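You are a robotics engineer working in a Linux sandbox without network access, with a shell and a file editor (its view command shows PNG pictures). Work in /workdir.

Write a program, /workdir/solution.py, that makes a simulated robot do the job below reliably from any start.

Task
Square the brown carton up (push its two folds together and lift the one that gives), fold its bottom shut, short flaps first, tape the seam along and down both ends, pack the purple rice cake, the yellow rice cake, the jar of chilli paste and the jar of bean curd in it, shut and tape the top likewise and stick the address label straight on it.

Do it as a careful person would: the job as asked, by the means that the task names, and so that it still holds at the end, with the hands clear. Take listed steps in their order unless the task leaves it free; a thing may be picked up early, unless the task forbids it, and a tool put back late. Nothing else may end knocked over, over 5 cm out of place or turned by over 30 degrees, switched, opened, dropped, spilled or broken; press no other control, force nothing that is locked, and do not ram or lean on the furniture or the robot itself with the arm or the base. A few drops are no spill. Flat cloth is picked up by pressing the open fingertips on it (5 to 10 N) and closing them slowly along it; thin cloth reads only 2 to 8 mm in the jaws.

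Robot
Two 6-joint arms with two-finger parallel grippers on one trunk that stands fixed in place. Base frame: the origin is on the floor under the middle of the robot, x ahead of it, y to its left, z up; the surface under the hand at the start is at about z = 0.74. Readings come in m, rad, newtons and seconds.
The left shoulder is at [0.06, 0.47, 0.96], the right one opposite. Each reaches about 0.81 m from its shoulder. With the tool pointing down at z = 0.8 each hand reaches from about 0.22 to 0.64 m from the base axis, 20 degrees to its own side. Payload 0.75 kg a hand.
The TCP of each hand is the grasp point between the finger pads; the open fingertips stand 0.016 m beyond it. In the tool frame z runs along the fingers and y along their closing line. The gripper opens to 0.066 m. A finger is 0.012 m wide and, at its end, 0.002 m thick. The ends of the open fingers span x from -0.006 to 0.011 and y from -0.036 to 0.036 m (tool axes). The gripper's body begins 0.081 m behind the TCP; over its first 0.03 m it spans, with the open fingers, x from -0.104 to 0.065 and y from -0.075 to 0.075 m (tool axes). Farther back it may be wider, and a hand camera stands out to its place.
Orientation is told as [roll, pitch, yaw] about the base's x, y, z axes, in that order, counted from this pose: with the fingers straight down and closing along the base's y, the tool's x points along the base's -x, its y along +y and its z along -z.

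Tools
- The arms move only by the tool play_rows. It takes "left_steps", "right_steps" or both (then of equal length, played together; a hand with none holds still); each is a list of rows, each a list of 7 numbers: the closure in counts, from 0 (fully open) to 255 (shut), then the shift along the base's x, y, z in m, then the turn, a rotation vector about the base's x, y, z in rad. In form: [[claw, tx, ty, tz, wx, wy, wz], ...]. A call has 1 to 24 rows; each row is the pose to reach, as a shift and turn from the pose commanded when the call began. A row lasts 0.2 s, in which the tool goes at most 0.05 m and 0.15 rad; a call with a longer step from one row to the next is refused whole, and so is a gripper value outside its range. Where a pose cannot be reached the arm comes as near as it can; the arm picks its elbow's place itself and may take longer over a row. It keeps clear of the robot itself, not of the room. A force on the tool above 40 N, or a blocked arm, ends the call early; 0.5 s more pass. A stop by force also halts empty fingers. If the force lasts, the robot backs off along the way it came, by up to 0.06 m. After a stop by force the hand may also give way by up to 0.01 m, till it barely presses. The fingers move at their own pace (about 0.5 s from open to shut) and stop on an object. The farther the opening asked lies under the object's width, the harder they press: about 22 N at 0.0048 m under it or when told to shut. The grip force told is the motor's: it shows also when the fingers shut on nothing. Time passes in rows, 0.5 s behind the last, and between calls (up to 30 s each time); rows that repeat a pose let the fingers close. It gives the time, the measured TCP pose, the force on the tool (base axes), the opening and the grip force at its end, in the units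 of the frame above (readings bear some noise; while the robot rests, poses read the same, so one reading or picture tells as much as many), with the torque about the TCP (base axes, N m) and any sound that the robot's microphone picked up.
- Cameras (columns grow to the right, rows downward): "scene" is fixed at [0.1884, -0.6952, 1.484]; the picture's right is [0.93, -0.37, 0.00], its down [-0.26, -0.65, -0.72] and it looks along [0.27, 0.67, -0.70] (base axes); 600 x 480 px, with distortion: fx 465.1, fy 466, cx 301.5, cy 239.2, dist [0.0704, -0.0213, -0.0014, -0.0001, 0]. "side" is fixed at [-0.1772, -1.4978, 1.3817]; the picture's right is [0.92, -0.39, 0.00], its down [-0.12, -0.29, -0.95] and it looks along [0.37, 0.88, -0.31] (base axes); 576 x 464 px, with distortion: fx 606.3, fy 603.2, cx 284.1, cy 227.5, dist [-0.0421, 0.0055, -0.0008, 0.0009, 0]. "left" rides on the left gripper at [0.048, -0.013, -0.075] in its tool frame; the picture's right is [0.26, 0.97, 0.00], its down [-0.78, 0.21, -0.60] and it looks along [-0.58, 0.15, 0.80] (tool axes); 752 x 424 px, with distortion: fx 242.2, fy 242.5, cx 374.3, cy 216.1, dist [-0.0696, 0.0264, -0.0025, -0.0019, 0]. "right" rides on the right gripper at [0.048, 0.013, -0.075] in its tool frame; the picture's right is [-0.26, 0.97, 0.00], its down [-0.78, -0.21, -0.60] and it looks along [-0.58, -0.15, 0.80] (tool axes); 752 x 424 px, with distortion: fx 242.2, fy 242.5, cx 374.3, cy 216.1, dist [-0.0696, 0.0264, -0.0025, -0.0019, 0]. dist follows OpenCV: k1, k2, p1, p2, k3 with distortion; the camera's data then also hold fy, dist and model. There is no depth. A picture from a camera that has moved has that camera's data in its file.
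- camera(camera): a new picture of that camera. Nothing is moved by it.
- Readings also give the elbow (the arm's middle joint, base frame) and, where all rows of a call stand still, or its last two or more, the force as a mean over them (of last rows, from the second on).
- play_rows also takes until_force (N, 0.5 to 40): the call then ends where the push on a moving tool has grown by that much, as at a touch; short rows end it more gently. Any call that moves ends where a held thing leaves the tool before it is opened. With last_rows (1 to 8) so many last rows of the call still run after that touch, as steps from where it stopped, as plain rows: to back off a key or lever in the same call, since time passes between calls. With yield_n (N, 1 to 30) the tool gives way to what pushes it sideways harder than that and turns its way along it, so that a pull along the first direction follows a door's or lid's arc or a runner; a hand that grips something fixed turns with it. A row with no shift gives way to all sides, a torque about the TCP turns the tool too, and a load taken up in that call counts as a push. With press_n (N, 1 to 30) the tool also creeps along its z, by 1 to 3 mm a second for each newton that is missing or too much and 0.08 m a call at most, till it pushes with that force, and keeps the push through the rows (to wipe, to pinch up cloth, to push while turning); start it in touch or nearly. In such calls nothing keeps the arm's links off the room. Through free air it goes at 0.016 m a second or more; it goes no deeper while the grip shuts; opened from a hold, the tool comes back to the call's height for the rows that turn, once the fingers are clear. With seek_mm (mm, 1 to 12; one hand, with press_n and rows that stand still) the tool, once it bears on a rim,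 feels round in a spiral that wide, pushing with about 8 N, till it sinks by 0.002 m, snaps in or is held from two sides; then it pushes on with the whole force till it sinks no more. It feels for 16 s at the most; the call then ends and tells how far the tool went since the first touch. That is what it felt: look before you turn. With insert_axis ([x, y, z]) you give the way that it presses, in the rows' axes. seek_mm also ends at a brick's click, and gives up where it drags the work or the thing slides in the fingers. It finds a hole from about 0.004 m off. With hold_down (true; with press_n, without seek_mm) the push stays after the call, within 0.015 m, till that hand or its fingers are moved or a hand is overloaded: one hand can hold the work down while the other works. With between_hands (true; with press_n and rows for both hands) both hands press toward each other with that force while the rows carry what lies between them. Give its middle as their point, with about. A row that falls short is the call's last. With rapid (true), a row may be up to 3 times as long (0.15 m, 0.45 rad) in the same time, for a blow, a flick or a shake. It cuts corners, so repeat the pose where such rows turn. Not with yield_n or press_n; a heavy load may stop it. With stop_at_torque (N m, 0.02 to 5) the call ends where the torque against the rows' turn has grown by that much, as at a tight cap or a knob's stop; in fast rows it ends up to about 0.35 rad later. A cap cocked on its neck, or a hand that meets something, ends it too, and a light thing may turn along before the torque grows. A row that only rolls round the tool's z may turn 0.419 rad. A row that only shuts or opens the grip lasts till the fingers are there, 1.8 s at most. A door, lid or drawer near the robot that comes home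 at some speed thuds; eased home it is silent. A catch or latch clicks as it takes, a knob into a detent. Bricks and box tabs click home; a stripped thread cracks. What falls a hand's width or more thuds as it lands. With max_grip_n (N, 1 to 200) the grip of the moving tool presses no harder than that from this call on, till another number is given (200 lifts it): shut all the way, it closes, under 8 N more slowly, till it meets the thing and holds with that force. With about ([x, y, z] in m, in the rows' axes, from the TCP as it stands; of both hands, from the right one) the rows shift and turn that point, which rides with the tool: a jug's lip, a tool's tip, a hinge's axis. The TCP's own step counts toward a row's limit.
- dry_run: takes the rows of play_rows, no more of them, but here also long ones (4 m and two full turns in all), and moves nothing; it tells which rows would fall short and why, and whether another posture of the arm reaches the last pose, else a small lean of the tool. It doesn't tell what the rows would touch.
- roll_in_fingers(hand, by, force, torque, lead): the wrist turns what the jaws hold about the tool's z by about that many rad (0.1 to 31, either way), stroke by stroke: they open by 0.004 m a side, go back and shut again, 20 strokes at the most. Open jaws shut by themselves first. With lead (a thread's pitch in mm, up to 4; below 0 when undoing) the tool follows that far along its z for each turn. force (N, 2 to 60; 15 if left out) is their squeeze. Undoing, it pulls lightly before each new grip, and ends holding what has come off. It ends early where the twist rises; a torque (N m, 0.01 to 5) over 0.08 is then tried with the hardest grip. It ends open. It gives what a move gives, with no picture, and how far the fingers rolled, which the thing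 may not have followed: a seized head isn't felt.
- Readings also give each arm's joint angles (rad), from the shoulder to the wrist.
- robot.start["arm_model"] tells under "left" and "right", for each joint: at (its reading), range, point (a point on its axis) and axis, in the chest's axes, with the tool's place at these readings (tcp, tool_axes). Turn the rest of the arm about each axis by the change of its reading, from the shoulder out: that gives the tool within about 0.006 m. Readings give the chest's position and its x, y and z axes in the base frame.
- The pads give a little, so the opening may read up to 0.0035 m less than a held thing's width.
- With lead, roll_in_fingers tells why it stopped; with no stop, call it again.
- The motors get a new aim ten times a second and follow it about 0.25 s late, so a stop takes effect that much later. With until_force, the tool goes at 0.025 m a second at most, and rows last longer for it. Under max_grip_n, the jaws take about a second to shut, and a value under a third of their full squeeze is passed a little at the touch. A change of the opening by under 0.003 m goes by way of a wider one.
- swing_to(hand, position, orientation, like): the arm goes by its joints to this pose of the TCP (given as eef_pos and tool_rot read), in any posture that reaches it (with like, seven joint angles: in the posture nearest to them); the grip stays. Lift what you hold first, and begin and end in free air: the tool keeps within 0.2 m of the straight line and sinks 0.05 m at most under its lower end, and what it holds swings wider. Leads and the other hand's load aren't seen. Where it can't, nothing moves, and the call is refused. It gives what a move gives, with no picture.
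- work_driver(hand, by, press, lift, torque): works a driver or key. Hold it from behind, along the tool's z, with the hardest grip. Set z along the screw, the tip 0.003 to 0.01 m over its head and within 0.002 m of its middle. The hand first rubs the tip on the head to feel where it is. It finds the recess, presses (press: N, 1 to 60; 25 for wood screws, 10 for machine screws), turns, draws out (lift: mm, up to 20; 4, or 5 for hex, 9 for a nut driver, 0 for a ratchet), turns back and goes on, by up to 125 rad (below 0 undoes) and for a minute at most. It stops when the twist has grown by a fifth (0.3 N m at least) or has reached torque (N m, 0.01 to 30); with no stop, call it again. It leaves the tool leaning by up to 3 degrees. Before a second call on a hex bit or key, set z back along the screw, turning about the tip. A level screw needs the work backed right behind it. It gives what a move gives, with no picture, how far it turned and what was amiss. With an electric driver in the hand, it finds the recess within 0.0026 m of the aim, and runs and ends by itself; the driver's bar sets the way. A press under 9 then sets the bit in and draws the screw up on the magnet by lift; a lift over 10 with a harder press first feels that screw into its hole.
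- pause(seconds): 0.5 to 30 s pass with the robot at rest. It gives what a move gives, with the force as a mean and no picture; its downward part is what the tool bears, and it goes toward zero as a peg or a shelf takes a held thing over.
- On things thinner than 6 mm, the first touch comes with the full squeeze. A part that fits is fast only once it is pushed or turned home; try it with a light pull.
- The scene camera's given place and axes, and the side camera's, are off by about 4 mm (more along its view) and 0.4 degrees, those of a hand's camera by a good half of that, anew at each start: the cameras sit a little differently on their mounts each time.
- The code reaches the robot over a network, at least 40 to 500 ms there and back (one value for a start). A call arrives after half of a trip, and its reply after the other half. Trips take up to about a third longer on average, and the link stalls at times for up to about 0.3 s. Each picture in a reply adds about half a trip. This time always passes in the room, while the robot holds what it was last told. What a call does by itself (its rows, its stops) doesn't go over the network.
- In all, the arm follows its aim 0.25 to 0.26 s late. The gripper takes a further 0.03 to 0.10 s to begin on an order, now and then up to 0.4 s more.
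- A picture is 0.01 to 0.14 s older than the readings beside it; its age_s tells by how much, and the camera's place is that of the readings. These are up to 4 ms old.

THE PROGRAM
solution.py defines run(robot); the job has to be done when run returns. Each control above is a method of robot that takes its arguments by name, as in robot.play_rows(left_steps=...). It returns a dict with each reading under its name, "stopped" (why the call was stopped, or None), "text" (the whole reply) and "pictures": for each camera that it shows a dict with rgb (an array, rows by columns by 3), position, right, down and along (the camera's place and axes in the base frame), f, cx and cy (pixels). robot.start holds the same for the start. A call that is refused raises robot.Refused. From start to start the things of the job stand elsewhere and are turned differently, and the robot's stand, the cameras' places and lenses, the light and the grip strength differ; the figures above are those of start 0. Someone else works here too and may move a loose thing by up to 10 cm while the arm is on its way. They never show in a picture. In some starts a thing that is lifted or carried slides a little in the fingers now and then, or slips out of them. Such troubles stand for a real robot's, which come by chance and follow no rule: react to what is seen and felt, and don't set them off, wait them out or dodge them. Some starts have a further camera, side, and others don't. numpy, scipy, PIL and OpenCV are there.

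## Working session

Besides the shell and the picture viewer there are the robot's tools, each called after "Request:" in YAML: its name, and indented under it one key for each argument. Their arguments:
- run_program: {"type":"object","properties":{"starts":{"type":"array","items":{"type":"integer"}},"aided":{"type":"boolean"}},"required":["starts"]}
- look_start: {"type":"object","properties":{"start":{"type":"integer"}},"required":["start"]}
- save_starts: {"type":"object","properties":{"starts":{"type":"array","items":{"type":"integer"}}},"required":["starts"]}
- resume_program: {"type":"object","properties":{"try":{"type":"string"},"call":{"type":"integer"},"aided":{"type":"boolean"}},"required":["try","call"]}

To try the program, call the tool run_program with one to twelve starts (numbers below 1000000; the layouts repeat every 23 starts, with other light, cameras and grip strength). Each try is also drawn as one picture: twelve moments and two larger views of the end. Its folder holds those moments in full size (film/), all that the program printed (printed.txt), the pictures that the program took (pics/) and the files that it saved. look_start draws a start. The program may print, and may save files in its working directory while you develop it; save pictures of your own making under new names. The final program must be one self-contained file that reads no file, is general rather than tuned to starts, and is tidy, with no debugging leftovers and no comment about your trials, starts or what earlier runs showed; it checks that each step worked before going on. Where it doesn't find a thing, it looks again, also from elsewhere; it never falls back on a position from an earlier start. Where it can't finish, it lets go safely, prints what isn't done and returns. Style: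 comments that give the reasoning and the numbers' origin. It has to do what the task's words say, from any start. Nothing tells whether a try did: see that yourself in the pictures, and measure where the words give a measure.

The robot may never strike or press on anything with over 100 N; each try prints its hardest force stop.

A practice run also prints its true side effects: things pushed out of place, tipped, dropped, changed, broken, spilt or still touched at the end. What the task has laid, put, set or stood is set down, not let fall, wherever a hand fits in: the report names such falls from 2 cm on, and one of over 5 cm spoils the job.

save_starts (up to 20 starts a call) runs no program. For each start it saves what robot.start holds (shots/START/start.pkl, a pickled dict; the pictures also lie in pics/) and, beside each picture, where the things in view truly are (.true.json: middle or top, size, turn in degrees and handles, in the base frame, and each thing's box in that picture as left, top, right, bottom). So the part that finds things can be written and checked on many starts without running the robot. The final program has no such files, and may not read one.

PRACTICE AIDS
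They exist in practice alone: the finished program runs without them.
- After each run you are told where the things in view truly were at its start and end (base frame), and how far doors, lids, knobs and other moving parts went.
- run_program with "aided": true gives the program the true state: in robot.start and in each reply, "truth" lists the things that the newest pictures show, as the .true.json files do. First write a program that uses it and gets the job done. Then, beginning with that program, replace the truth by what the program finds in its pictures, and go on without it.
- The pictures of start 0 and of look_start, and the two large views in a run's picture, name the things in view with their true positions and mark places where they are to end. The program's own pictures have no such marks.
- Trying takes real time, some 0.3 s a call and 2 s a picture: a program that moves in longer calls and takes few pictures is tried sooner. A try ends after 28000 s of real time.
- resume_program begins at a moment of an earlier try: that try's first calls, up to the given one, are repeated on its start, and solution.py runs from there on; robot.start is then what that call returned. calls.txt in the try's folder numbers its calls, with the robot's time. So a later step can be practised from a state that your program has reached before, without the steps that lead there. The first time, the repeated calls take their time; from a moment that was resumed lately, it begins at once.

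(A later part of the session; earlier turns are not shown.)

```bash
cd /workdir; cat src/core.py; grep -n "bear(" src/*.py
```

```text
import contextlib
import copy
import itertools

import cv2
import numpy as np
from scipy.optimize import least_squares
from scipy.spatial import ConvexHull
from scipy.spatial.transform import Rotation

# ---------------------------------------------------------------- geometry

X, Y, Z = np.eye(3)
DOWN = np.diag([-1.0, 1.0, -1.0])       # the tool's axes at roll = pitch = yaw = 0


def vec(*values):
    return np.array(values, float)


def unit(v):
    return np.asarray(v, float) / np.linalg.norm(v)


def cos_sin(degrees):
    return np.cos(np.radians(degrees)), np.sin(np.radians(degrees))


def rot(v):
    return cv2.Rodrigues(np.asarray(v, float))[0]


def turn(axis, degrees):
    return rot(unit(axis) * np.radians(degrees))


def rotvec(R):
    return Rotation.from_matrix(R).as_rotvec()


def slerp(R0, R1, t):
    return rot(rotvec(R1 @ R0.T) * t) @ R0


def heading(v):
    return np.degrees(np.arctan2(v[1], v[0]))


def wrap(degrees, period=360):
    return (degrees + period / 2) % period - period / 2


def frame(z, x):
    """Tool axes with the fingers along z and the tool's x as near to x as may be."""
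    z = unit(z)
    x = unit(x - z * (x @ z))
    return np.column_stack([x, np.cross(z, x), z])


def lean(toward, degrees):
    """The direction that is tilted from straight down toward a level direction."""
    c, s = cos_sin(degrees)
    return toward * s - Z * c


class Failed(Exception):
    """A step did not work."""


class Slipped(Failed):
    """What a hand held has left it."""


# ---------------------------------------------------------------- the arms

# Link lengths and joint ranges as robot.start["arm_model"] gives them, without its idle third joint.
UPPER_ARM, FOREARM, HAND = vec(0.05955, 0, 0.3), 0.3, 0.1998
JOINT_LOW = vec(-3.054, -1.815, 0.035, -3.054, -1.833, -3.054)
JOINT_HIGH = vec(3.054, 1.222, 3.107, 3.054, 2.199, 3.054)
# Each joint is a spring (N m/rad) with a dead band from friction (rad), and sags under the weight
# (N) of the hand, the forearm and the upper arm: fitted to the joint readings under known loads.
STIFFNESS = vec(78, 265, 227, 55, 95, 20)
DEAD_BAND = vec(0.0038, 0.0105, 0.0095, 0.0035, 0.0033, 0.005)
LINK_WEIGHTS = vec(2.2, 8.0, 13.0)
REACH = 0.592                           # from the shoulder to the wrist, with the elbow still bent
LOWEST_ELBOW = vec(0.301, 0.054)        # out and up from the shoulder, with its pitch just short of the stop
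FINGERTIP = vec(0, 0, 0.016)            # tool frame
TOE, HEEL = FINGERTIP - X * 0.006, FINGERTIP + X * 0.006        # its two corners
FULL_OPENING = 0.066


class Way:
    """Where a hand is to be: the tool point `point` at `at`, pushing with the force `push`."""

    def __init__(self, at, R, point=(0, 0, 0), push=(0, 0, 0), gap=None):
        self.R, self.point, self.push, self.gap = R, vec(*point), vec(*push), gap
        self.p = at - R @ self.point

    @property
    def at(self):
        return self.p + self.R @ self.point

    def moved(self, by=0, push=None, gap=None):
        return Way(self.at + by, self.R, self.point, self.push if push is None else push, gap)

    def toward(self, other, t):
        """The way point at the fraction t; the tool turns about the other's tool point."""
        start = self.p + self.R @ other.point
        return Way(start + (other.at - start) * t, slerp(self.R, other.R, t), other.point,
                   self.push + (other.push - self.push) * t, other.gap)


def listed(paths):
    """{arm: way point}, {arm: [way points]} or [{arm: way point}, ...] as {arm: [way points]}."""
    if isinstance(paths, list):
        return {arm: [ways[arm] for ways in paths] for arm in paths[0]}
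    return {arm: [path] if isinstance(path, Way) else path for arm, path in paths.items()}


class Arm:
    """One arm's readings, its kinematics and what it must be told to stand at a way point."""

    def __init__(self, name, start):
        self.name = name
        self.side = 1.0 if name == "left" else -1.0
        self.shoulder = vec(0.06, 0.47 * self.side, 0.96)
        self.empty()
        self.bias = np.zeros(6)                 # what the spring model misses, learnt on the way
        self.twist = 0.0                        # degrees by which the hand is found to be turned about the vertical
        self.read(start)
        self.gap = FULL_OPENING
        self.rebase()
        # At rest the arm already hangs below its command by the sag.
        self.command = self.fk(self.q + self.sag(self.q, self.goal))[:2]
        self.slack, self.adrift = np.zeros(6), False

    def carry(self, thing, weight, centre, points):
        """Take note of a load: its weight, its centre and the points that span it, in the tool frame."""
        self.held, self.load, self.carried = thing, (weight, centre), np.column_stack([points, np.zeros(len(points))])

    def empty(self):
        self.carry(None, 0.0, np.zeros(3), np.zeros((0, 3)))

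    def read(self, reply):
        self.p = vec(*reply[self.name + "_eef_pos"])
        self.R = Rotation.from_euler("xyz", reply[self.name + "_tool_rot"]).as_matrix() @ DOWN
        self.force = vec(*reply[self.name + "_wrist_force"])
        self.torque = vec(*reply[self.name + "_wrist_torque"])
        self.width = reply[self.name + "_grip_width"]
        joints = np.delete(reply[self.name + "_joint angles"], 2)
        self.q = self.nearest(self.p, self.R, joints, margin=-0.1)
        if self.q is None or np.abs(self.q - joints).max() > 0.05:
            self.q = joints

    def rebase(self):
        """After a stop the command lies near the measured pose; the next free move tells how near."""
        self.command, self.adrift = (self.p, self.R), True
        self.goal, self.q_goal = Way(self.p, self.R), self.q
        self.slack = np.clip(-self.sag(self.q, self.goal), -DEAD_BAND, DEAD_BAND)

    def point(self, local):
        return self.p + self.R @ local

    def behind(self):
        """By how much the hand has stayed behind its way point."""
        return self.goal.at - self.point(self.goal.point)

    def fk(self, q):
        """TCP, tool axes, the joints' places and the joints' axes."""
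        s = -self.side
        R0 = rot(Z * s * q[0])
        R1 = R0 @ rot(Y * q[1])
        R2 = R1 @ rot(Y * q[2])
        R3 = R2 @ rot(Z * s * q[3])
        R = R3 @ rot(Y * q[4]) @ rot(Z * s * q[5])
        elbow = self.shoulder + R1 @ UPPER_ARM
        wrist = elbow + R2[:, 2] * FOREARM
        places = np.array([self.shoulder, self.shoulder, elbow, wrist, wrist, wrist])
        axes = np.array([Z * s, R0[:, 1], R0[:, 1], R2[:, 2] * s, R3[:, 1], R[:, 2] * s])
        return wrist + R[:, 2] * HAND, R, places, axes

    def ik(self, p, R, margin=0.0):
        """The postures (elbow up, wrist bent either way) that reach the pose."""
        s = -self.side
        w = p - R[:, 2] * HAND - self.shoulder
        upper, offset = np.linalg.norm(UPPER_ARM), np.arctan2(UPPER_ARM[0], UPPER_ARM[2])
        c = (w @ w - upper ** 2 - FOREARM ** 2) / (2 * upper * FOREARM)
        if abs(c) > 1:
            return []
        bend, swing = np.arccos(c), np.arctan2(w[1], w[0])
        q1 = np.arctan2(np.hypot(w[0], w[1]), w[2]) - offset - np.arctan2(
            FOREARM * np.sin(bend), upper + FOREARM * c)
        M = (rot(Z * swing) @ rot(Y * (q1 + bend + offset))).T @ R
        postures = [vec(s * swing, q1, bend + offset, s * np.arctan2(k * M[1, 2], k * M[0, 2]),
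                        k * np.arccos(np.clip(M[2, 2], -1, 1)), s * np.arctan2(k * M[2, 1], -k * M[2, 0]))
                    for k in (1, -1)]
        # A change of the pose moves the shoulder's pitch about a third as much as the other joints.
        margin = margin * vec(1, 0.35, 1, 1, 1, 1)
        return [q for q in postures if np.all(q > JOINT_LOW + margin) and np.all(q < JOINT_HIGH - margin)]

    def nearest(self, p, R, like, margin=0.0):
        return min(self.ik(p, R, margin), key=lambda q: np.abs(q - like).sum(), default=None)

    def posture(self, way, margin=0.0):
        """The posture with the wrist bent forward, which leaves its joints the most room."""
        for q in self.ik(way.p, way.R, margin):
            if q[4] > 1.5 * margin:
                return q
        raise Failed("the %s hand cannot reach %s" % (self.name, np.round(way.p, 3)))

    def postures(self, ways, margin=0.0):
        """Such postures for as many of the way points as the arm can follow without a jump."""
        postures = []
        with contextlib.suppress(Failed):
            for q in (self.posture(way, margin) for way in ways):
                if postures and np.abs(q - postures[-1]).max() > 0.6:
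                    break
                postures.append(q)
        return np.array(postures)

    def eased(self, way):
        """The way point with the hand leant toward the shoulder, by up to 20 degrees, if the arm is too short."""
        axis, R = np.cross(way.p - way.R[:, 2] * HAND - way.at, self.shoulder - way.at), way.R
        for degrees in np.arange(0.5, 20.1, 0.5):
            wrist = way.at - R @ (way.point + Z * HAND) - self.shoulder
            from_elbow = vec(np.hypot(*wrist[:2]), wrist[2]) - LOWEST_ELBOW
            if np.linalg.norm(wrist) < REACH and (min(from_elbow[0], -from_elbow[1]) < 0 or np.linalg.norm(from_elbow) < FOREARM):
                break
            R = turn(axis, degrees) @ way.R
        return Way(way.at, R, way.point, way.push, way.gap)

    def sag(self, q, way):
        """How far the joints give under the arm's weight, the load and the push."""
        p, R, places, axes = self.fk(q)

        def torques(force, at):
            return np.einsum("ij,ij->i", np.cross(axes, at - places), force[None])

        hand, fore, upper = LINK_WEIGHTS
        moment = torques(Z * hand, p) + torques(way.push, p + R @ way.point)
        moment += torques(Z * self.load[0], p + R @ self.load[1])
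        moment[:3] += torques(Z * (fore - hand), places[3])[:3]
        moment[:2] += torques(Z * (upper - fore), places[2])[:2]
        return moment / STIFFNESS

    def plan(self, ways):
        """For each way point its posture, the friction's state and the pose to command."""
        q, slack, plan = self.q_goal, self.slack, []
        for way in map(self.eased, ways):
            new = self.nearest(way.p, way.R, q)
            # Near a straight wrist joints 4 and 6 may swing against each other; elsewhere a jump
            # means that a joint has run out of its range.
            if new is None or np.abs(new - q).max() > (0.7 if abs(q[4]) > 0.3 else 2.0):
                raise Failed("the %s hand cannot reach %s" % (self.name, np.round(way.p, 3)))
            slack = np.clip(slack + 4 * (new - q), -DEAD_BAND, DEAD_BAND)
            q = new
            plan.append((way, q, slack, self.fk(q + slack + self.bias + self.sag(q, way))[:2]))
        return plan
src/goods.py:121:        down = w.bear({left: on_top(start, *stance).moved(push=-Z * 7)}, 0.02)[left]
src/motion.py:122:    def bear(self, ways, reach):
src/square.py:36:        sunk = w.bear(fingers(start, 0.004, 6), 0.02)
src/square.py:67:    w.bear({arm: way.moved(push=-Z * 9) for arm, way in ready.items()}, 0.014)
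src/square.py:128:    w.bear({left: beside(0.015, 0)[left].moved(push=-Z * 9)}, 0.025)
src/square.py:176:    height = -w.bear({right: on_the_top(92, 10, 1.5)}, 0.03)[right] - 0.002
src/square.py:180:    w.bear({right: on_the_top(134, 8)}, 0.03)
src/tape.py:257:        w.bear({left: way.moved(push=-Z * 9)}, 0.025)
src/tape.py:262:        x += np.sign(push) * w.bear({right: way(x, heights[0], lean, push)}, 0.045)[right]
src/tape.py:283:            level = top - w.bear({right: way(-0.085, top, 12, 0, 11)}, 0.03)[right]
src/tape.py:306:        rim = -w.bear({right: way(0.085, top, steep, 0, 6)}, 0.035)[right]
```

```bash
cd /workdir; cat dev/tr.sh; cat dev/res.sh; ls runs | tail -15; grep -n "tape1\|bare\|Trouble" runs/096_60/printed.txt | head -20; sed -n '225,300p' runs/096_60/trace.txt | cut -c1-230
```

```text
#!/bin/bash
# tr.sh RUN_START pattern
grep -E "$2" /workdir/runs/${1/_/_start}/trace.txt | cut -c1-${3:-200}
#!/bin/bash
# res.sh RUN_START stage_done until [tries]: writes the stub for a resumed run and prints the call number
cat > /workdir/solution.py <<F
import sys; sys.path.insert(0,'/workdir/dev')
from watch import *
def run(robot):
    watch()
    run_stages(robot,STAGES,Worker,resume=('runs/${1/_/_start}','$2'),until='$3',tries=${4:-1})
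F
grep -o "$2@[0-9]*" /workdir/runs/${1/_/_start}/printed.txt
093_start57
094_start57
095_start57
096_start60
096_start63
096_start65
096_start67
096_start68
096_start71
096_start72
096_start73
096_start74
096_start76
096_start77
096_start78grep: runs/096_60/printed.txt: No such file or directory
sed: can't read runs/096_60/trace.txt: No such file or directory
```

```bash
cd /workdir; cat dev/harness.py; for r in runs/096_*; do echo $r; grep -h "put_in" $r/trace.txt | cut -c1-200 | head -40; done | head -90
```

```text
"""development harness: logs against the truth, marks for resuming"""
import sys, os, pickle, traceback, time
sys.path[:0]=['/workdir/src','/workdir/dev']
from eyes import *
import eyes, motion
np.set_printoptions(precision=3, suppress=True, linewidth=200)
class Tap:
    """wraps the robot: keeps the time and the truth"""
    def __init__(s,robot):
        s._r=robot; s.start=robot.start; s.t=robot.start.get('time',0); s.truth={}; s.fresh={}; s.take(robot.start); s.Refused=getattr(robot,'Refused',Exception); s.calls=0
    grip={}
    def take(s,r):
        s.grip.update({k:r[k+'_grip_force'] for k in ('left','right') if k+'_grip_force' in r})
        for t in r.get('truth') or []: k=t['name'].replace('brown carton ',''); s.truth[k]=t; s.fresh[k]=s.t
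    def __getattr__(s,name):
        def call(**k):
            r=getattr(s._r,name)(**k); s.t=r.get('time',s.t); s.take(r); s.calls+=1
            if r.get('stopped'): log('!',caller(),r['stopped'][:200])
            for l in r['text'].split('\n'):
                if 'as far as' in l: trace('!',caller(),l[:120])
            return r
        return call
TAP=None
def mm(e): return ','.join('%d'%round(x*1e3) for x in e)
def trace(*a):
    with open('trace.txt','a') as f: print('%4.0f'%TAP.t,*a,file=f)
def log(*a): print('%4.0f'%TAP.t,*a); trace(*a)
def caller():
    f=[f for f in traceback.extract_stack() if ('/src/' in f.filename or 'solution' in f.filename) and 'motion' not in f.filename and f.name[0]!='<'][-1]; return '%s:%d'%(f.name,f.lineno)
def now(k): return TAP.truth.get(k) if TAP.fresh.get(k,-9)>=TAP.t-0.01 else None
def true_place(name):
    if name=='flat carton':
        t=now('brown carton')
        if not t: return None
        return np.r_[(vec(*t['centre'])+turn(Z,t['yaw'])@X*0.085)[:2],t['yaw']]
    t=now({'tape gun':'red tape gun','label feeder':'address label'}.get(name,name))
    return t and np.r_[t['centre'][:2],t['yaw']+(0 if 'gun' in name else 90)]
def angles(): return ' '.join('%s=%.0f'%(''.join(w[0] for w in k.split()),v['now']) for k,v in sorted(TAP.truth.items()) if 'now' in v and now(k))
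def state(w,tag='',to=log,arms=None): to(tag,' | '.join('%s p%s e%s F%s w%.0f'%(a.name[0],','.join('%.1f'%x for x in a.point(a.goal.point)*1e3),mm(-a.behind()),mm(a.force/1e3),a.width*1e3)+(' g%.0f'%TAP.grip[a.name] if a.held else '') for a in arms or w.arms))
def save_picture(name,ims,c=3):
    import vis; vis.sheet(ims,c,1,name)
def install():
    find=Worker.find
    def logged_find(w,thing,views,within=None,trusted=None):
        f=find(w,thing,views,within,trusted); t=true_place(thing.name)
        if not f: log('find',thing.name,'NOT FOUND',t)
        else:
            p=thing.place.values
            (log if t is not None and np.linalg.norm(p[:2]-t[:2])>(0.012 if within else 0.035) else trace)('find',thing.name,p.round(2),'' if t is None else 'err %s,%.0f'%(mm(p[:2]-t[:2]),0 if 'jar' in thing.name else wrap(p[2]-t[2],180)),'' if f is True else '%d/%.2f'%(f.support,f.agreement))
        return f
    Worker.find=logged_find
    fc=Worker.fit_carton
    def logged_fit(w,views,shape,guess,spread,trusted=False):
        try: f=fc(w,views,shape,guess,spread,trusted)
        except Failed: log('carton fit FAILED',guess[0],now('brown carton'),angles()); raise
        t=now('brown carton'); e=''
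        if t:
            P=Place(*f.values[:3]); l=P.local(vec(*t['centre'])); e='true u%d v%d yaw%.0f tilt%d'%(l[0]*1e3,(l[1]-np.sign(l[1])*0.085*(t['tilt']>45))*1e3,wrap(t['yaw']-P.yaw,180),t['tilt'])
        (log if f.agreement<0.66 else trace)('carton',f.values[:2],f.values[2:].round(),'%d/%.2f'%(f.support,f.agreement),e,angles()); return f
    Worker.fit_carton=logged_fit
    move=Robot.move
    def logged_move(w,paths,**k):
        try: return move(w,paths,**k)
        finally: state(w,'#%d %s'%(TAP.calls,caller()),trace,list(listed(paths)))
    Robot.move=logged_move
    init=Failed.__init__
    def logged_init(e,*a):
        init(e,*a)
        if 'cannot reach' not in a[0]: log('(%s) %s'%(caller(),a[0]))
    Failed.__init__=logged_init
    route=Room.route
    def logged_route(room,arm,way,*a,**k):
        r=route(room,arm,way,*a,**k)
        if room.miss>0.012: log('route of',arm.name,'short by %.0f mm'%(room.miss*1e3),'in',[f.name for f in traceback.extract_stack()[-6:-2] if f.name not in('<dictcomp>','travel')][-2:])
        return r
    Room.route=logged_route
VERBOSE=[True]
def run_stages(robot,stages,make,resume=None,until=None,tries=3):
    """stages: [(name,function)]; resume=(run folder, stage name done)"""
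    global TAP
    install(); marks={}
    if resume:
        resume,prepare=resume[:2],resume[2:]
        marks=pickle.load(open('/workdir/%s/marks.pkl'%resume[0],'rb')); t,blob=marks[resume[1]]; w=loads(blob)
        TAP=w.robot=Tap(robot); TAP.t,TAP.calls=t; names=[n for n,_ in stages]; stages=stages[names.index(resume[1])+1:]
        for f in prepare: f(w)
    else:
        TAP=Tap(robot); w=make(TAP)
    for name,stage in stages:
        import job
        for k in range(tries):
            try: stage(w); break
            except Exception as e:
                log('FAILED in',name,'' if isinstance(e,Failed) and 'cannot reach' not in str(e) else repr(e),*['%s:%d'%(os.path.basename(f.filename)[:-3],f.lineno) for f in traceback.extract_tb(e.__traceback__) if '/src/' in f.filename and 'motion' not in f.filename]); state(w,to=trace)
                w.look(*w.arms); trace(angles())
                if k==tries-1 or not isinstance(e,Failed): return w
                job.let_go(w)
        if name in('tape1','tape2','label','pack'): w.look(*w.arms)
        trace('done',name); print('%s@%d'%(name,TAP.calls),end=' '); marks[name]=((TAP.t,TAP.calls),dumps(w)); pickle.dump(marks,open('marks.pkl','wb'))
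        if name==until: break
    return w
def dumps(w):
    d=dict(w.__dict__); d.pop('robot'); d['things']={k:t.place for k,t in w.things.items()}
    for k in ('flat','gun','feeder','goods','leaflet'): d.pop(k)
    return pickle.dumps(d)
def slim(v): return dict(rgb=v.rgb,position=v.position,axes=v.axes,lens=v.lens,dist=v.dist,pivot=v.pivot,mount=getattr(v.mount,'name','scene'),cast=(chroma(v.rgb)[0]-v.shade)[0,0])
def fat(d,arms={}):
    arm=None if d['mount']=='scene' else arms.setdefault(d['mount'],Arm.__new__(Arm))
    if arm: arm.p=d['pivot']; arm.name=d['mount']
    v=View(dict(rgb=d['rgb'],position=d['position'],right=d['axes'][0],down=d['axes'][1],along=d['axes'][2],f=d['lens'][0,0],fy=d['lens'][1,1],cx=d['lens'][0,2],cy=d['lens'][1,2],dist=d['dist']),d['cast'],arm); v.pivot=d['pivot']; return v
def dump(name,obj): pickle.dump(obj,open('%s_%d.pkl'%(name,TAP.calls),'wb'))
def loads(blob):
    d=pickle.loads(blob); w=Worker.__new__(Worker); places=d.pop('things'); w.__dict__.update(d)
    w.things={t.name:t for t in things_of_the_job()}
    for k,p in places.items(): w.things[k].place=p
    w.flat,w.gun,*_,w.leaflet,w.feeder=w.things.values(); w.goods=[t for n,t in w.things.items() if 'cake' in n or 'jar' in n]
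    return w
def true_gun(w):
    """the gun's true origin and axes from the truth, near to the hand's reading"""
    g=now('red tape gun')
    if not g: return None
    c=vec(*g['centre']); h=vec(*g['handles'][0])-c; G0=w.right.R@frame(lean(X,54),X).T
    def pose(x): return rot(x[:3])@G0@rot(Y*x[3])
    def f(x):
        G=pose(x)
        return np.r_[(G@vec(-0.093,-0.0175,0)-h)/0.0006,(np.degrees(np.arccos(G[2,2]))-g['tilt'])/0.4,wrap(heading(G[:,0])-g['yaw'])*np.hypot(*G[:2,0])/0.4,x[:3]/0.06,x[3]/0.5]
    return c,pose(least_squares(f,np.zeros(4)).x)
def true_carton(w):
    t=now('brown carton'); P=w.carton.place
    if not t: return None
    l=P.local(vec(*t['centre'])); Q=Place(*t['centre'][:2],P.yaw+wrap(t['yaw']-P.yaw,180))
    return Q.moved(v=-np.sign(l[1])*0.085)
def true_roller(w):
    """roller in the true carton's axes from its rim, and the gun's roll/yaw against the carton"""
    g,P=true_gun(w),true_carton(w)
    if g is None or P is None: return None
    a=g[1][:,2]@P.axes
    return P.local(g[0]+g[1]@ROLLER)-Z*w.carton.rim,np.degrees(np.arcsin(a[[0,2]])),round(np.degrees(np.arctan2(g[1][:,0]@P.u,-g[1][2,0])))
runs/096_start60
runs/096_start63
 656 #354 put_in:17 l p397.4,-15.8,978.8 e0,1,-6 F4,-6,-2 w49 g33
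 658 #355 put_in:18 l p372.3,-36.4,892.4 e-1,-1,-1 F0,-1,-1 w49 g33
 661 #356 put_in:19 l p373.3,-34.3,773.1 e0,1,0 F0,0,0 w49 g32
 662 #357 put_in:24 l p373.7,-33.0,771.2 e0,3,-2 F1,-1,1 w62
 665 #358 put_in:26 l p398.4,-15.7,982.9 e1,1,-2 F2,-2,0 w62
 683 #366 put_in:17 l p396.8,-16.0,979.8 e-1,1,-5 F3,-4,-2 w49 g33
 684 #367 put_in:18 l p404.9,14.2,895.0 e-1,1,2 F-2,5,-3 w49 g33
 687 #368 put_in:19 l p405.3,14.5,775.8 e0,2,3 F-2,3,3 w49 g33
 689 #369 put_in:24 l p405.8,14.0,773.0 e0,1,0 F1,-1,3 w63
 692 #370 put_in:26 l p394.8,-15.5,977.4 e-3,1,-8 F0,-1,-1 w62
 713 #381 put_in:17 l p396.8,-16.5,991.3 e-1,0,6 F0,-2,0 w51 g33
 714 #382 put_in:18 l p433.1,-76.7,912.2 e-1,1,3 F-3,4,-2 w51 g33
 715 #383 put_in:18 l p433.3,-79.2,909.3 e0,-2,0 F-4,5,-3 w51 g33
 719 #384 put_in:19 l p453.7,-92.5,789.5 e-1,-2,0 F-5,5,-1 w51 g34
 720 #385 put_in:24 l p456.3,-93.8,790.9 e2,-3,2 F-1,0,1 w62
 723 #386 put_in:26 l p398.0,-16.4,977.6 e0,0,-7 F4,-4,0 w62
 740 #394 put_in:17 l p395.1,-18.4,980.6 e-3,-2,-4 F3,-5,-1 w51 g33
 742 #395 put_in:18 l p466.1,-22.6,911.5 e-1,3,2 F-2,5,-2 w51 g33
 743 #396 put_in:18 l p468.7,-24.2,906.6 e1,1,-2 F-5,5,-2 w51 g33
 746 #397 put_in:19 l p492.8,-39.3,794.0 e4,0,5 F-2,4,3 w51 g33
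 748 #398 put_in:24 l p492.4,-38.5,789.2 e4,1,0 F-1,4,2 w62
 751 #399 put_in:26 l p398.1,-18.0,975.9 e0,-1,-9 F3,-4,1 w62
runs/096_start65
 767 #377 put_in:17 l p377.6,-14.2,984.7 e0,0,0 F2,-4,-2 w49 g33
 768 #378 put_in:18 l p351.9,-32.1,892.8 e-2,0,0 F0,0,-2 w49 g33
 772 #379 put_in:19 l p351.8,-31.9,773.6 e-2,1,1 F0,-1,-1 w49 g33
 773 #380 put_in:24 l p352.3,-32.0,772.0 e-1,0,-1 F0,0,1 w62
 776 #381 put_in:26 l p378.4,-13.2,982.3 e0,1,-3 F1,0,-1 w62
 793 #388 put_in:17 l p375.6,-14.0,986.2 e-2,0,1 F-2,4,-3 w50 g33
 794 #389 put_in:18 l p384.9,15.3,896.7 e-1,0,4 F-1,2,-2 w50 g33
 795 #390 put_in:18 l p385.5,15.3,892.3 e0,0,-1 F-2,3,-1 w50 g33
 799 #391 put_in:19 l p386.9,16.6,774.0 e1,1,1 F-2,2,4 w50 g33
 800 #392 put_in:24 l p385.9,15.7,770.8 e0,0,-2 F-2,-3,2 w62
 804 #393 put_in:26 l p377.2,-13.5,975.0 e-1,0,-10 F1,-2,-1 w62
 823 #400 put_in:17 l p375.9,-15.4,985.6 e-2,-1,1 F0,-1,-1 w51 g33
 824 #401 put_in:18 l p411.8,-75.3,913.2 e-1,0,4 F-3,4,-2 w51 g33
 825 #402 put_in:18 l p413.5,-75.4,908.1 e0,-1,-1 F-3,4,-1 w51 g33
 829 #403 put_in:19 l p434.6,-89.0,789.0 e1,0,0 F-3,5,-1 w51 g33
 830 #404 put_in:24 l p436.5,-89.1,789.1 e3,0,0 F-2,3,1 w62
 834 #405 put_in:26 l p378.9,-13.2,976.7 e1,1,-8 F2,-3,0 w62
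 851 #412 put_in:17 l p376.9,-14.1,987.0 e-1,0,2 F1,0,0 w50 g33
 852 #413 put_in:18 l p447.0,-22.8,911.5 e-1,1,2 F-2,5,-2 w50 g34
 856 #414 put_in:19 l p475.3,-37.6,803.5 e7,0,14 F-3,5,4 w50 g33
 858 #415 put_in:24 l p476.0,-37.2,798.8 e8,0,10 F-1,5,4 w61
 861 #416 put_in:26 l p377.7,-13.9,980.9 e0,0,-4 F2,-5,0 w62
runs/096_start67
 655 #367 put_in:17 l p394.2,-10.9,986.3 e-1,-1,1 F-2,4,-3 w50 g22
 656 #368 put_in:18 l p369.4,-28.9,892.8 e-2,0,0 F0,0,-1 w50 g22
 660 #369 put_in:19 l p369.8,-28.6,773.0 e-1,0,0 F0,0,0 w50 g22
 662 #370 put_in:24 l p368.9,-28.2,770.4 e-2,1,-3 F0,0,1 w62
 664 #371 put_in:26 l p394.7,-9.9,981.0 e0,0,-4 F0,0,-1 w62
 678 ! put_in:17 stopped in row 14 (left hand): the held thing left the tool; the commanded pose is now the measured one
 678 (put_in:17) the left hand lost what it held
 678 #378 put_in:17 l p408.4,182.0,990.9 e0,0,0 F2,-2,0 w0
 720 #409 put_in:17 l p394.9,-11.2,985.6 e0,-1,1 F0,0,-1 w50 g22
 722 #410 put_in:18 l p404.5,19.6,894.3 e2,0,1 F-2,4,-3 w50 g22
 725 #411 put_in:19 l p399.8,12.2,782.2 e-3,-7,9 F-2,1,7 w50 g22
 726 #412 put_in:24 l p400.3,11.9,781.4 e-2,-8,8 F-2,-3,9 w62
 729 #413 put_in:26 l p395.0,-10.0,979.8 e0,0,-5 F2,-2,-1 w61
 748 #423 put_in:17 l p395.0,-11.4,979.6 e0,-1,-5 F3,-5,-3 w51 g22
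 749 #424 put_in:18 l p433.0,-70.2,912.3 e2,0,3 F-3,4,-2 w51 g22
 750 #425 put_in:18 l p432.4,-71.1,906.8 e1,-1,-2 F3,-3,-1 w51 g21
 754 #426 put_in:19 l p453.6,-87.1,792.4 e2,-3,3 F-2,2,0 w51 g21
 755 #427 put_in:24 l p453.6,-86.9,791.2 e2,-3,2 F-3,4,1 w62
 758 #428 put_in:26 l p395.5,-12.1,979.1 e0,-2,-6 F3,-4,1 w62
 776 #436 put_in:17 l p395.7,-11.8,980.4 e1,-2,-5 F3,-5,-1 w51 g23
 777 #437 put_in:18 l p467.2,-18.2,912.2 e2,0,3 F-4,6,-2 w51 g21
 778 #438 put_in:18 l p466.2,-18.5,909.7 e1,0,1 F2,-2,-1 w51 g21
 781 #439 put_in:19 l p488.1,-33.1,793.5 e2,-1,4 F-3,6,1 w51 g22
 782 #440 put_in:24 l p488.6,-33.7,793.0 e3,-2,4 F0,0,1 w62
 786 #441 put_in:26 l p395.3,-10.2,978.6 e0,0,-6 F3,-6,0 w62
runs/096_start68
 699 #383 put_in:17 l p393.1,-12.6,979.2 e0,-1,-6 F4,-5,-2 w50 g31
 701 #384 put_in:18 l p370.0,-32.6,893.6 e-1,-1,1 F0,-1,-1 w50 g31
 704 #385 put_in:19 l p370.5,-33.0,773.2 e0,-1,0 F1,-1,-1 w50 g31
 705 #386 put_in:24 l p370.8,-32.2,772.1 e0,0,-1 F1,-1,1 w62
 708 #387 put_in:26 l p394.1,-10.9,981.2 e1,0,-4 F0,1,-2 w62
 726 #396 put_in:17 l p392.1,-11.2,988.5 e-1,0,4 F0,0,-1 w49 g32
 728 #397 put_in:18 l p396.8,19.0,893.7 e-2,0,1 F-3,5,-3 w49 g31
 731 #398 put_in:19 l p398.9,15.9,782.9 e0,-3,10 F-2,0,7 w49 g31
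 733 #399 put_in:24 l p397.6,15.1,779.7 e-1,-4,7 F-1,-3,6 w63
 736 #400 put_in:26 l p394.1,-11.2,978.1 e1,0,-7 F1,-1,-1 w62
 759 #410 put_in:17 l p394.2,-12.0,987.3 e1,-1,2 F1,0,0 w51 g31
 761 #411 put_in:18 l p433.6,-68.2,911.7 e-1,0,3 F-4,5,-2 w51 g31
 764 #412 put_in:19 l p455.7,-83.3,792.0 e-1,-3,3 F-4,6,0 w51 g31
 765 #413 put_in:24 l p456.5,-85.1,793.2 e0,-5,4 F-2,0,1 w62
 769 #414 put_in:26 l p393.4,-12.5,980.5 e0,-1,-4 F2,-1,-2 w62
 786 #423 put_in:17 l p391.8,-12.3,979.8 e-2,-1,-5 F3,-6,-1 w51 g31
```

```bash
cd /workdir; dev/tr.sh 096_60 "roll_on_wall|lay_|draw_tape|bare|FAILED" 170 | head -120
```

```text
 403 #225 draw_tape:323 l p306.6,-44.4,1028.7 e-2,-1,-1 F0,-1,1 w66
 404 #227 draw_tape:325 l p305.1,-46.5,999.9 e-1,0,-2 F0,-1,2 w66
 405 #228 draw_tape:325 l p304.7,-47.0,998.1 e-1,-1,-4 F1,-3,-1 w66
 405 #229 draw_tape:325 l p306.8,-46.1,1002.3 e1,0,0 F1,-3,0 w66
 407 #230 draw_tape:326 l p305.6,-44.7,967.2 e0,2,-3 F0,0,4 w66
 412 #233 draw_tape:329 r p511.3,-177.5,972.4 e-1,0,0 F-4,-1,-7 w22 g20
 413 #234 draw_tape:331 r p511.7,-177.2,972.5 e0,0,1 F-5,-3,-7 w22 g20
 417 #237 lay_far_wall:270 r p502.2,-179.9,889.0 e0,-3,0 F-6,-2,-6 w22 g20
 418 #238 lay_far_wall:270 r p501.3,-174.4,890.3 e-1,2,1 F-5,-1,-6 w22 g20
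 418 #239 lay_far_wall:270 r p503.0,-176.0,887.6 e0,1,-1 F-4,-1,-6 w22 g20
 419 #240 lay_far_wall:271 l p306.6,-45.2,939.4 e1,1,1 F-4,3,15 w65
 421    true roll_on_wall:262 ('138,6,-52', array([-2., -4.]), -17) w24.1 ('322,-160,881', 90) 
 421 #242 roll_on_wall:262 r p481.6,-156.2,885.8 e-3,8,-3 F11,-3,-2 w24 g20
 424    true roll_on_wall:263 ('138,0,-6', array([ 1., -3.]), -16) w25.1 ('322,-160,881', 90) 
 424 #244 roll_on_wall:263 r p478.9,-154.6,933.6 e-6,10,0 F0,-5,-7 w25 g20
 425 #245 lay_far_wall:273 r p471.4,-148.5,956.7 e-13,16,2 F2,-2,-3 w25 g20
 427 #246 lay_far_wall:274 r p487.3,-162.8,973.5 e3,1,-4 F1,-1,-5 w22 g19 | l p306.7,-44.8,939.4 e1,1,1 F-1,1,14 w65
 429 #247 lay_far_wall:270 r p510.7,-168.0,911.6 e1,-1,-1 F-7,-1,-7 w22 g20
 430 #248 lay_far_wall:271 l p306.9,-44.9,939.4 e1,1,1 F-4,3,15 w66
 432    true roll_on_wall:262 ('140,-5,-35', array([ 9., -2.]), -17) w27.1 ('322,-160,881', 90) 
 432 #250 roll_on_wall:262 r p479.9,-142.1,911.4 e-12,12,-2 F12,-2,-4 w27 g20
 436    true roll_on_wall:263 ('139,-6,-12', array([ 9., -1.]), -16) w27.6 ('322,-160,881', 90) 
 436 #252 roll_on_wall:263 r p478.4,-138.6,936.6 e-13,16,3 F0,-5,-7 w28 g20
 438 #253 lay_far_wall:273 r p477.5,-133.9,955.5 e-14,20,1 F5,0,-4 w27 g19
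 440 #254 lay_far_wall:274 r p495.4,-153.5,974.4 e4,1,-3 F-1,-1,-7 w22 g20 | l p306.8,-45.1,939.4 e1,1,1 F-1,0,15 w66
 441 #255 lay_top:282 r p449.5,-125.5,970.5 e1,6,-2 F3,4,-1 w22 g20
 442    true lay_top:283 ('81,-11,14', array([-0.,  3.]), 11) w21.9 ('322,-160,881', 90) 
 442 #257 lay_top:283 r p452.9,-128.7,960.9 e5,2,10 F2,0,11 w22 g20
 444    true lay_top:283 ('82,-8,14', array([-0.,  3.]), 11) w21.9 ('322,-160,881', 90) 
 444 #259 lay_top:283 r p451.8,-129.4,961.0 e3,2,0 F-1,-1,6 w22 g20
 446 #262 lay_top:285 r p448.0,-128.5,966.7 e0,3,-6 F-2,-1,-6 w22 g20
 447 #263 lay_top:282 r p451.3,-128.5,970.1 e2,2,-2 F2,4,-2 w22 g20
 448    true lay_top:283 ('86,6,13', array([-1., -1.]), 12) w21.9 ('322,-160,881', 90) 
 448 #265 lay_top:283 r p454.5,-127.3,959.4 e5,3,8 F1,1,10 w22 g20
 450    true lay_top:283 ('83,4,13', array([-2., -0.]), 11) w21.9 ('322,-160,881', 90) 
 450 #267 lay_top:283 r p451.5,-129.0,959.3 e2,1,0 F-1,-2,3 w22 g20
 452 #270 lay_top:285 r p449.5,-127.8,966.5 e0,2,-5 F-3,-3,-7 w22 g20
 453 #271 lay_top:288 r p454.9,-131.1,967.5 e2,3,-2 F4,3,-2 w22 g20
 457 #272 lay_top:289 r p459.8,-134.5,967.5 e3,2,-2 F3,3,-2 w22 g20
 459    true lay_top:290 ('54,4,13', array([-4., -0.]), 12) w21.9 ('322,-160,881', 90) 
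 459 #274 lay_top:290 r p431.3,-115.1,959.9 e-1,4,1 F3,3,7 w22 g20
 462 #275 lay_top:291 l p397.7,83.5,991.3 e1,1,1 F1,-3,0 w66
 466    true lay_top:292 ('-87,5,13', array([-3.,  1.]), 16) w21.9 ('323,-159,881', 90) 
 466 #277 lay_top:292 r p320.0,-32.4,964.6 e2,7,5 F0,-3,8 w22 g20
 471 #278 lay_top:293 l p453.7,-10.5,993.6 e0,1,4 F2,-2,0 w66
 472 #279 lay_top:294 l p420.4,-54.2,957.6 e-4,-2,-2 F-2,3,-1 w66
 478 #283 lay_top:296 r p286.8,-13.7,971.2 e2,2,-6 F0,-2,-7 w22 g20
 480 #284 lay_near_wall:305 r p307.0,-29.9,977.1 e-3,3,1 F0,1,-3 w22 g20
 482    true lay_near_wall:306 ('-63,-19,15', array([-2.,  8.]), 72) w24.1 ('323,-160,881', 90) 
 482 #286 lay_near_wall:306 r p308.7,-28.1,955.8 e-1,5,5 F1,1,3 w24 g20
 485 #287 lay_near_wall:307 r p250.2,8.2,923.8 e-2,1,2 F0,1,-3 w22 g20
 486 #288 lay_near_wall:308 l p388.5,-99.6,961.1 e-5,-2,1 F-3,4,-1 w66
 490 #292 lay_near_wall:310 l p388.6,-99.1,946.7 e-4,-1,2 F3,-3,16 w65
 491 #293 lay_near_wall:313 r p256.7,8.9,922.2 e-1,0,0 F1,-5,-4 w22 g20
 492    true roll_on_wall:262 ('-138,-28,-65', array([-15.,   0.]), 50) w25.9 ('322,-158,881', 90) 
 492 #295 roll_on_wall:262 r p278.3,-3.5,922.1 e6,-2,0 F-4,8,-5 w26 g20
 498    true roll_on_wall:263 ('-137,-27,-28', array([-17.,  -1.]), 50) w26.5 ('322,-158,881', 90) 
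 498 #297 roll_on_wall:263 r p281.0,-6.2,961.1 e8,-5,0 F-3,3,-7 w26 g20
 499 #298 lay_near_wall:315 r p256.3,9.6,965.3 e-2,0,3 F2,-5,-4 w26 g20
 500 #299 lay_near_wall:313 r p249.7,1.6,923.2 e-1,3,1 F-1,3,-4 w26 g20
 502    true roll_on_wall:262 ('-139,-42,-66', array([-18.,  -1.]), 49) w26.7 ('322,-158,881', 90) 
 502 #301 roll_on_wall:262 r p275.2,-15.5,923.9 e10,-4,2 F-5,8,-5 w27 g20
 503    true roll_on_wall:262 ('-139,-46,-70', array([-19.,  -1.]), 48) w27.3 ('322,-158,881', 90) 
 503 #303 roll_on_wall:262 r p276.6,-18.0,922.8 e3,0,1 F-6,9,-4 w27 g20
 508    true roll_on_wall:263 ('-140,-45,-34', array([-19.,  -1.]), 47) w28.0 ('322,-158,881', 90) 
 508 #305 roll_on_wall:263 r p278.5,-19.3,959.4 e3,0,-2 F-5,2,-7 w28 g20
 510 #306 lay_near_wall:315 r p260.1,-7.1,965.1 e-1,2,3 F1,-6,-5 w26 g20
 511 #307 lay_near_wall:317 r p264.0,1.5,924.3 e-2,4,2 F0,1,-3 w26 g20
 514    true lay_near_wall:318 ('-138,-39,-96', array([-19.,  -2.]), 48) w27.8 ('322,-158,881', 90) 
 514 #309 lay_near_wall:318 r p282.7,-9.5,898.3 e2,3,11 F-10,8,0 w28 g20
 517    true lay_near_wall:319 ('-171,-34,-58', array([-12.,   8.]), 15) w27.5 ('322,-158,881', 90) 
 517 #311 lay_near_wall:319 r p277.4,-0.2,907.7 e-3,12,19 F-9,8,5 w28 g20
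 520 #312 lay_near_wall:320 r p261.8,2.5,988.0 e2,1,1 F1,-5,-6 w23 g20
 522 #313 draw_tape:337 r p214.9,-145.5,1039.8 e2,3,3 F-1,3,-3 w23 g20 | l p425.7,-53.4,1013.8 e1,-1,-6 F1,-1,-1 w66
 555 #325 bare_spots:348 l p274.5,-14.2,934.8 e0,0,-2 F2,-2,0 w66 | r p472.4,-154.3,935.9 e1,-2,-1 F-3,-2,-2 w66
 555 bare ['-122,-12', '-122,-30', '-122,-46']
 555 (tape_shut:383) the tape leaves a part of the seam bare
 555 FAILED in tape1  tape:383
 606 #356 draw_tape:323 l p306.4,-36.7,1030.7 e0,2,1 F-1,0,1 w66
 607 #357 draw_tape:325 l p306.6,-37.1,1002.2 e0,1,0 F-1,0,1 w66
 608 #358 draw_tape:326 l p305.0,-34.8,958.5 e-2,4,-12 F0,-2,1 w66
 614 #361 draw_tape:329 r p507.0,-173.2,970.9 e-2,1,-1 F-4,-2,-7 w22 g20
 615 #362 draw_tape:331 r p508.1,-172.3,972.1 e-1,2,0 F-2,-2,-6 w22 g19
 617 #365 draw_tape:331 r p504.9,-173.4,967.4 e-1,0,-5 F4,3,-1 w22 g20
 618 #366 draw_tape:331 r p504.2,-173.6,971.0 e-2,0,-1 F-1,0,-7 w22 g20
 621 #369 lay_far_wall:270 r p497.2,-175.6,890.5 e2,-2,1 F-5,0,-5 w22 g20
 622 #370 lay_far_wall:270 r p496.0,-172.4,891.5 e0,1,3 F-4,-2,-5 w22 g20
 623 #371 lay_far_wall:271 l p302.6,-40.4,939.0 e-4,-2,1 F-3,5,17 w66
 624    true roll_on_wall:262 ('137,2,-53', array([-2., -3.]), -17) w24.5 ('318,-154,881', 90) 
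 624 #373 roll_on_wall:262 r p472.4,-153.0,887.3 e-5,7,-2 F11,-3,-4 w24 g20
 627    true roll_on_wall:263 ('138,-6,-9', array([ 3., -3.]), -15) w25.6 ('318,-154,881', 90) 
 627 #375 roll_on_wall:263 r p468.4,-148.7,933.7 e-10,12,0 F2,-4,-7 w26 g20
 629 #376 lay_far_wall:273 r p453.0,-131.6,959.8 e-25,29,5 F4,2,-3 w22 g20
 631 #377 lay_far_wall:274 r p477.7,-158.9,973.5 e0,2,-3 F0,1,-6 w22 g20 | l p302.5,-40.6,938.9 e-4,-2,1 F-2,3,18 w65
 633 #378 lay_far_wall:270 r p503.2,-164.0,913.4 e0,0,0 F-6,-1,-6 w22 g20
 634 #379 lay_far_wall:271 l p302.2,-40.7,939.2 e-4,-2,1 F-3,3,17 w66
 636    true roll_on_wall:262 ('138,-10,-37', array([ 8., -1.]), -17) w27.0 ('318,-154,881', 90) 
 636 #381 roll_on_wall:262 r p472.4,-135.3,913.5 e-13,15,0 F9,-3,-4 w27 g20
 640    true roll_on_wall:263 ('139,-14,-12', array([ 9., -1.]), -16) w28.2 ('318,-154,881', 90) 
 640 #383 roll_on_wall:263 r p469.9,-133.2,939.4 e-15,18,5 F0,-6,-7 w28 g20
 642 #384 lay_far_wall:273 r p459.7,-121.9,957.6 e-25,29,3 F2,0,-5 w22 g20
 644 #385 lay_far_wall:274 r p484.7,-149.2,975.1 e0,2,-2 F1,0,-6 w22 g19 | l p302.6,-40.5,939.2 e-4,-2,1 F-2,2,17 w66
 645 #386 lay_top:282 r p438.0,-121.3,968.1 e-4,5,-4 F3,4,-2 w22 g19
 646    true lay_top:283 ('78,-20,14', array([2., 5.]), 11) w22.1 ('318,-154,881', 90) 
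 646 #388 lay_top:283 r p443.1,-122.5,960.4 e1,4,9 F2,2,12 w22 g19
 648    true lay_top:283 ('76,-17,14', array([1., 5.]), 10) w21.8 ('318,-154,881', 90) 
 648 #390 lay_top:283 r p442.1,-123.4,960.4 e0,3,0 F0,-1,6 w22 g18
 650 #393 lay_top:285 r p438.8,-124.2,969.7 e-3,2,-3 F-3,-2,-6 w22 g18
 651 #394 lay_top:282 r p445.0,-121.7,969.4 e0,2,-3 F3,4,-2 w22 g19
 653    true lay_top:283 ('80,7,14', array([ 1., -1.]), 10) w22.2 ('318,-154,881', 90) 
 653 #396 lay_top:283 r p448.3,-122.1,959.1 e3,1,8 F1,0,10 w22 g19
 654    true lay_top:283 ('83,7,14', array([ 1., -1.]), 11) w22.2 ('318,-154,881', 90) 
 654 #398 lay_top:283 r p445.4,-124.4,959.3 e0,-1,0 F-1,-4,1 w22 g18
 656 #401 lay_top:285 r p443.3,-121.9,969.4 e-2,1,-2 F-4,-4,-6 w22 g18
 657 #402 lay_top:288 r p449.3,-126.1,966.0 e0,0,-3 F2,2,-3 w22 g18
 661 #403 lay_top:289 r p453.6,-127.3,967.5 e0,2,-2 F4,4,-2 w22 g19
 663    true lay_top:290 ('47,-3,15', array([-1.,  2.]), 11) w22.1 ('318,-154,881', 90) 
 663 #405 lay_top:290 r p426.5,-108.1,960.5 e-2,4,1 F2,1,7 w22 g18
 666 #406 lay_top:291 l p395.7,91.9,988.8 e1,1,-1 F2,-3,0 w66
 670    true lay_top:292 ('-69,-5,14', array([1., 3.]), 22) w23.1 ('321,-150,881', 90) 
```

```bash
cd /workdir; dev/tr.sh 096_71 "put_in|FAILED|carton \[" 170 | tail -45; python3 dev/show.py 096_71 2>&1 | tail -3; ls runs/096_start71/pics | tail -30; ls runs/096_start71
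```

```text
 286 carton [ 0.393 -0.109] [-90.  -1.  -1.  -1. -17. -32.] 501/0.83 true u7 v-2 yaw-1 tilt90 bbf=-31 bw=89 fbf=-16 lbf=-1 ltf=0 lw=91 rbf=0 rtf=0 rw=91
 333 carton [ 0.397 -0.107] [-88.   1.  90.  90. -17. -31.] 428/0.74 true u-5 v-3 yaw-1 tilt90 bbf=-31 bw=92 fbf=-16 lbf=92 ltf=0 lw=88 rbf=96 rtf=0 rw=88
 350 carton [ 0.378 -0.084] [-32.   3.  90.  90. -18. -32.] 519/0.83 true u-2 v-7 yaw-2 tilt90 bbf=-31 bw=92 fbf=-16 ftf=0 lbf=92 ltf=0 lw=88 rbf=96 rw=88
 379 carton [ 0.381 -0.073] [-32.   2.  90.  90.  52.  54.] 553/0.89 true u0 v-7 yaw-1 tilt90 bbf=53 bw=92 fbf=53 ftf=1 lbf=92 ltf=0 lw=88 rbf=96 rw=88
 379 carton [ 0.381 -0.074] [-32.   2.  90.  90.  52.  54.] 561/0.91 true u0 v-6 yaw-1 tilt90 bbf=53 bw=92 fbf=53 ftf=1 lbf=92 ltf=0 lw=88 rbf=96 rw=88
 568 carton [ 0.375 -0.072] [-31.   3.  90.  90.  88.  91.] 429/0.80 true u-1 v-3 yaw-1 tilt90 bbf=90 bw=92 fbf=90 ftf=0 lbf=92 ltf=0 lw=88 rbf=96 rw=88
 568 carton [ 0.376 -0.071] [-31.   3.  90.  90.  88.  91.] 415/0.90 true u-1 v-3 yaw-1 tilt90 bbf=90 bw=92 fbf=90 ftf=0 lbf=92 ltf=0 lw=88 rbf=96 rw=88
 608 carton [ 0.37  -0.076] [-34.  -1.  -0.  -0.  -2.   0.] 601/0.89 true u4 v-6 yaw-2 tilt90 btf=1 bw=92 fbf=90 ftf=-1 ltf=0 lw=88 rbf=92 rtf=-0 rw=88
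 631 carton [ 0.385 -0.088] [-38.  -2.  -0.  -0.  -2.   1.] 583/0.90 true u6 v-7 yaw-1 tilt90 btf=1 bw=92 fbf=90 ftf=-0 ltf=0 lw=88 rbf=92 rtf=-0 rw=88
 651 carton [ 0.389 -0.086] [-39.  -2.  -2.   0. -29. -23.] 560/0.89 true u2 v-9 yaw-1 tilt90 btf=-22 bw=92 fbf=90 ftf=-28 ltf=0 lw=88 rbf=92 rtf=-0 rw=88
 674 #383 put_in:17 l p372.9,-71.3,984.6 e-1,2,0 F-2,6,-4 w49 g27
 676 #384 put_in:18 l p344.4,-89.1,891.4 e-3,1,-2 F-1,2,-1 w49 g27
 676 #385 put_in:18 l p346.4,-90.1,891.7 e-1,0,-1 F-4,6,-2 w49 g27
 680 #386 put_in:19 l p347.8,-89.3,772.6 e0,0,0 F0,-1,-1 w49 g27
 681 #387 put_in:24 l p348.0,-89.5,772.1 e0,0,-1 F0,-2,1 w62
 684 #388 put_in:26 l p376.0,-73.0,979.7 e2,1,-5 F1,0,-1 w62
 700 #397 put_in:17 l p372.5,-74.7,984.5 e-1,-1,0 F-1,1,-2 w50 g27
 702 #398 put_in:18 l p384.7,-45.2,892.3 e0,0,-1 F-3,5,-2 w50 g27
 705 #399 put_in:19 l p381.4,-51.4,788.5 e-3,-7,15 F-4,3,11 w50 g27
 706 #400 put_in:24 l p382.6,-52.1,789.4 e-2,-7,16 F-2,0,12 w61
 710 #401 put_in:26 l p372.4,-75.1,980.8 e-1,-1,-4 F2,-7,2 w62
 738 #415 put_in:17 l p373.3,-71.7,984.4 e0,2,-1 F-1,2,-1 w51 g27
 739 #416 put_in:18 l p403.5,-135.9,909.1 e1,2,0 F-4,7,-2 w51 g27
 742 #417 put_in:19 l p421.3,-154.6,792.8 e-1,-1,4 F-4,6,0 w51 g27
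 744 #418 put_in:24 l p421.6,-156.5,794.3 e-1,-3,5 F-2,0,2 w62
 747 #419 put_in:26 l p373.5,-73.0,979.4 e0,1,-6 F3,-6,1 w62
 766 #429 put_in:17 l p371.3,-72.8,991.0 e-2,1,6 F-2,2,-2 w51 g28
 767 #430 put_in:18 l p441.5,-90.4,906.7 e-1,-1,-2 F0,0,0 w51 g28
 771 #431 put_in:19 l p449.3,-120.2,810.0 e-12,-15,21 F-2,2,2 w51 g26
 774 #432 put_in:21 l p375.1,-74.0,980.1 e1,0,-5 F3,-7,0 w51 g26
 774 (put_in:22) the jar of bean curd does not go down into the carton
 774 FAILED in pack  pack:44 pack:22
 804 #452 put_in:17 l p372.6,-74.4,989.0 e-1,-1,4 F-4,6,-4 w51 g27
 806 #453 put_in:18 l p441.9,-90.3,912.8 e0,-1,4 F0,-1,-1 w51 g26
 807 #454 put_in:18 l p442.0,-89.5,909.2 e0,0,0 F1,-2,-1 w51 g26
 810 #455 put_in:19 l p452.0,-118.9,810.5 e-9,-14,21 F1,-4,1 w51 g27
 814 #456 put_in:21 l p375.4,-72.0,977.0 e2,2,-8 F4,-7,0 w51 g27
 814 (put_in:22) the jar of bean curd does not go down into the carton
 814 FAILED in pack  pack:44 pack:22
 844 #476 put_in:17 l p373.6,-72.5,988.5 e0,1,4 F-3,5,-3 w51 g27
 846 #477 put_in:18 l p440.6,-90.4,910.8 e-1,-1,2 F0,-2,-1 w51 g27
 849 #478 put_in:19 l p453.9,-117.2,810.6 e-8,-12,22 F2,-3,1 w51 g27
 852 #479 put_in:21 l p375.9,-73.6,981.1 e2,0,-4 F3,-6,0 w51 g27
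 852 (put_in:22) the jar of bean curd does not go down into the carton
 852 FAILED in pack  pack:44 pack:22
000s 000l 000r 000_side 002l 003r 006l 007r 008s 011l 024s 025l 027l 053s 054l 055r 057s 058l 059r 092s 093l 094r 124s 125l 126r 131s 132l 133r 148s 149l 150r 152s 153l 154r 166s 167l 168r 177s 178l 179r 188s 189l 190r 199s 200l 201r 206s 222s 223l 224r 233s 234l 235r 247s 248l 249r 252r 257r 272l 282s 283l 288s 290s 296s 298s 303s 304s 305l 310s 313s 322s 324s 326s 335s 337s 341s 343s 347s 349s 361s 362l 363r 365s 366l 367r 368s 369l 370r 383s 384l 385r 396s 397l 398r 405s 406l 407r 410l 427l 441l 443l 459l 461l 472s 473l 474r 485l 496s 497l 498r 509l 519s 520l 521r
441_left.json
441_left.png
443_left.json
443_left.png
459_left.json
459_left.png
461_left.json
461_left.png
472_scene.json
472_scene.png
473_left.json
473_left.png
474_right.json
474_right.png
485_left.json
485_left.png
496_scene.json
496_scene.png
497_left.json
497_left.png
498_right.json
498_right.png
509_left.json
509_left.png
519_scene.json
519_scene.png
520_left.json
520_left.png
521_right.json
521_right.png
align_249.pkl
align_271.pkl
calls.txt
film
film.png
marks.pkl
pics
printed.txt
solution.py
trace.txt
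```

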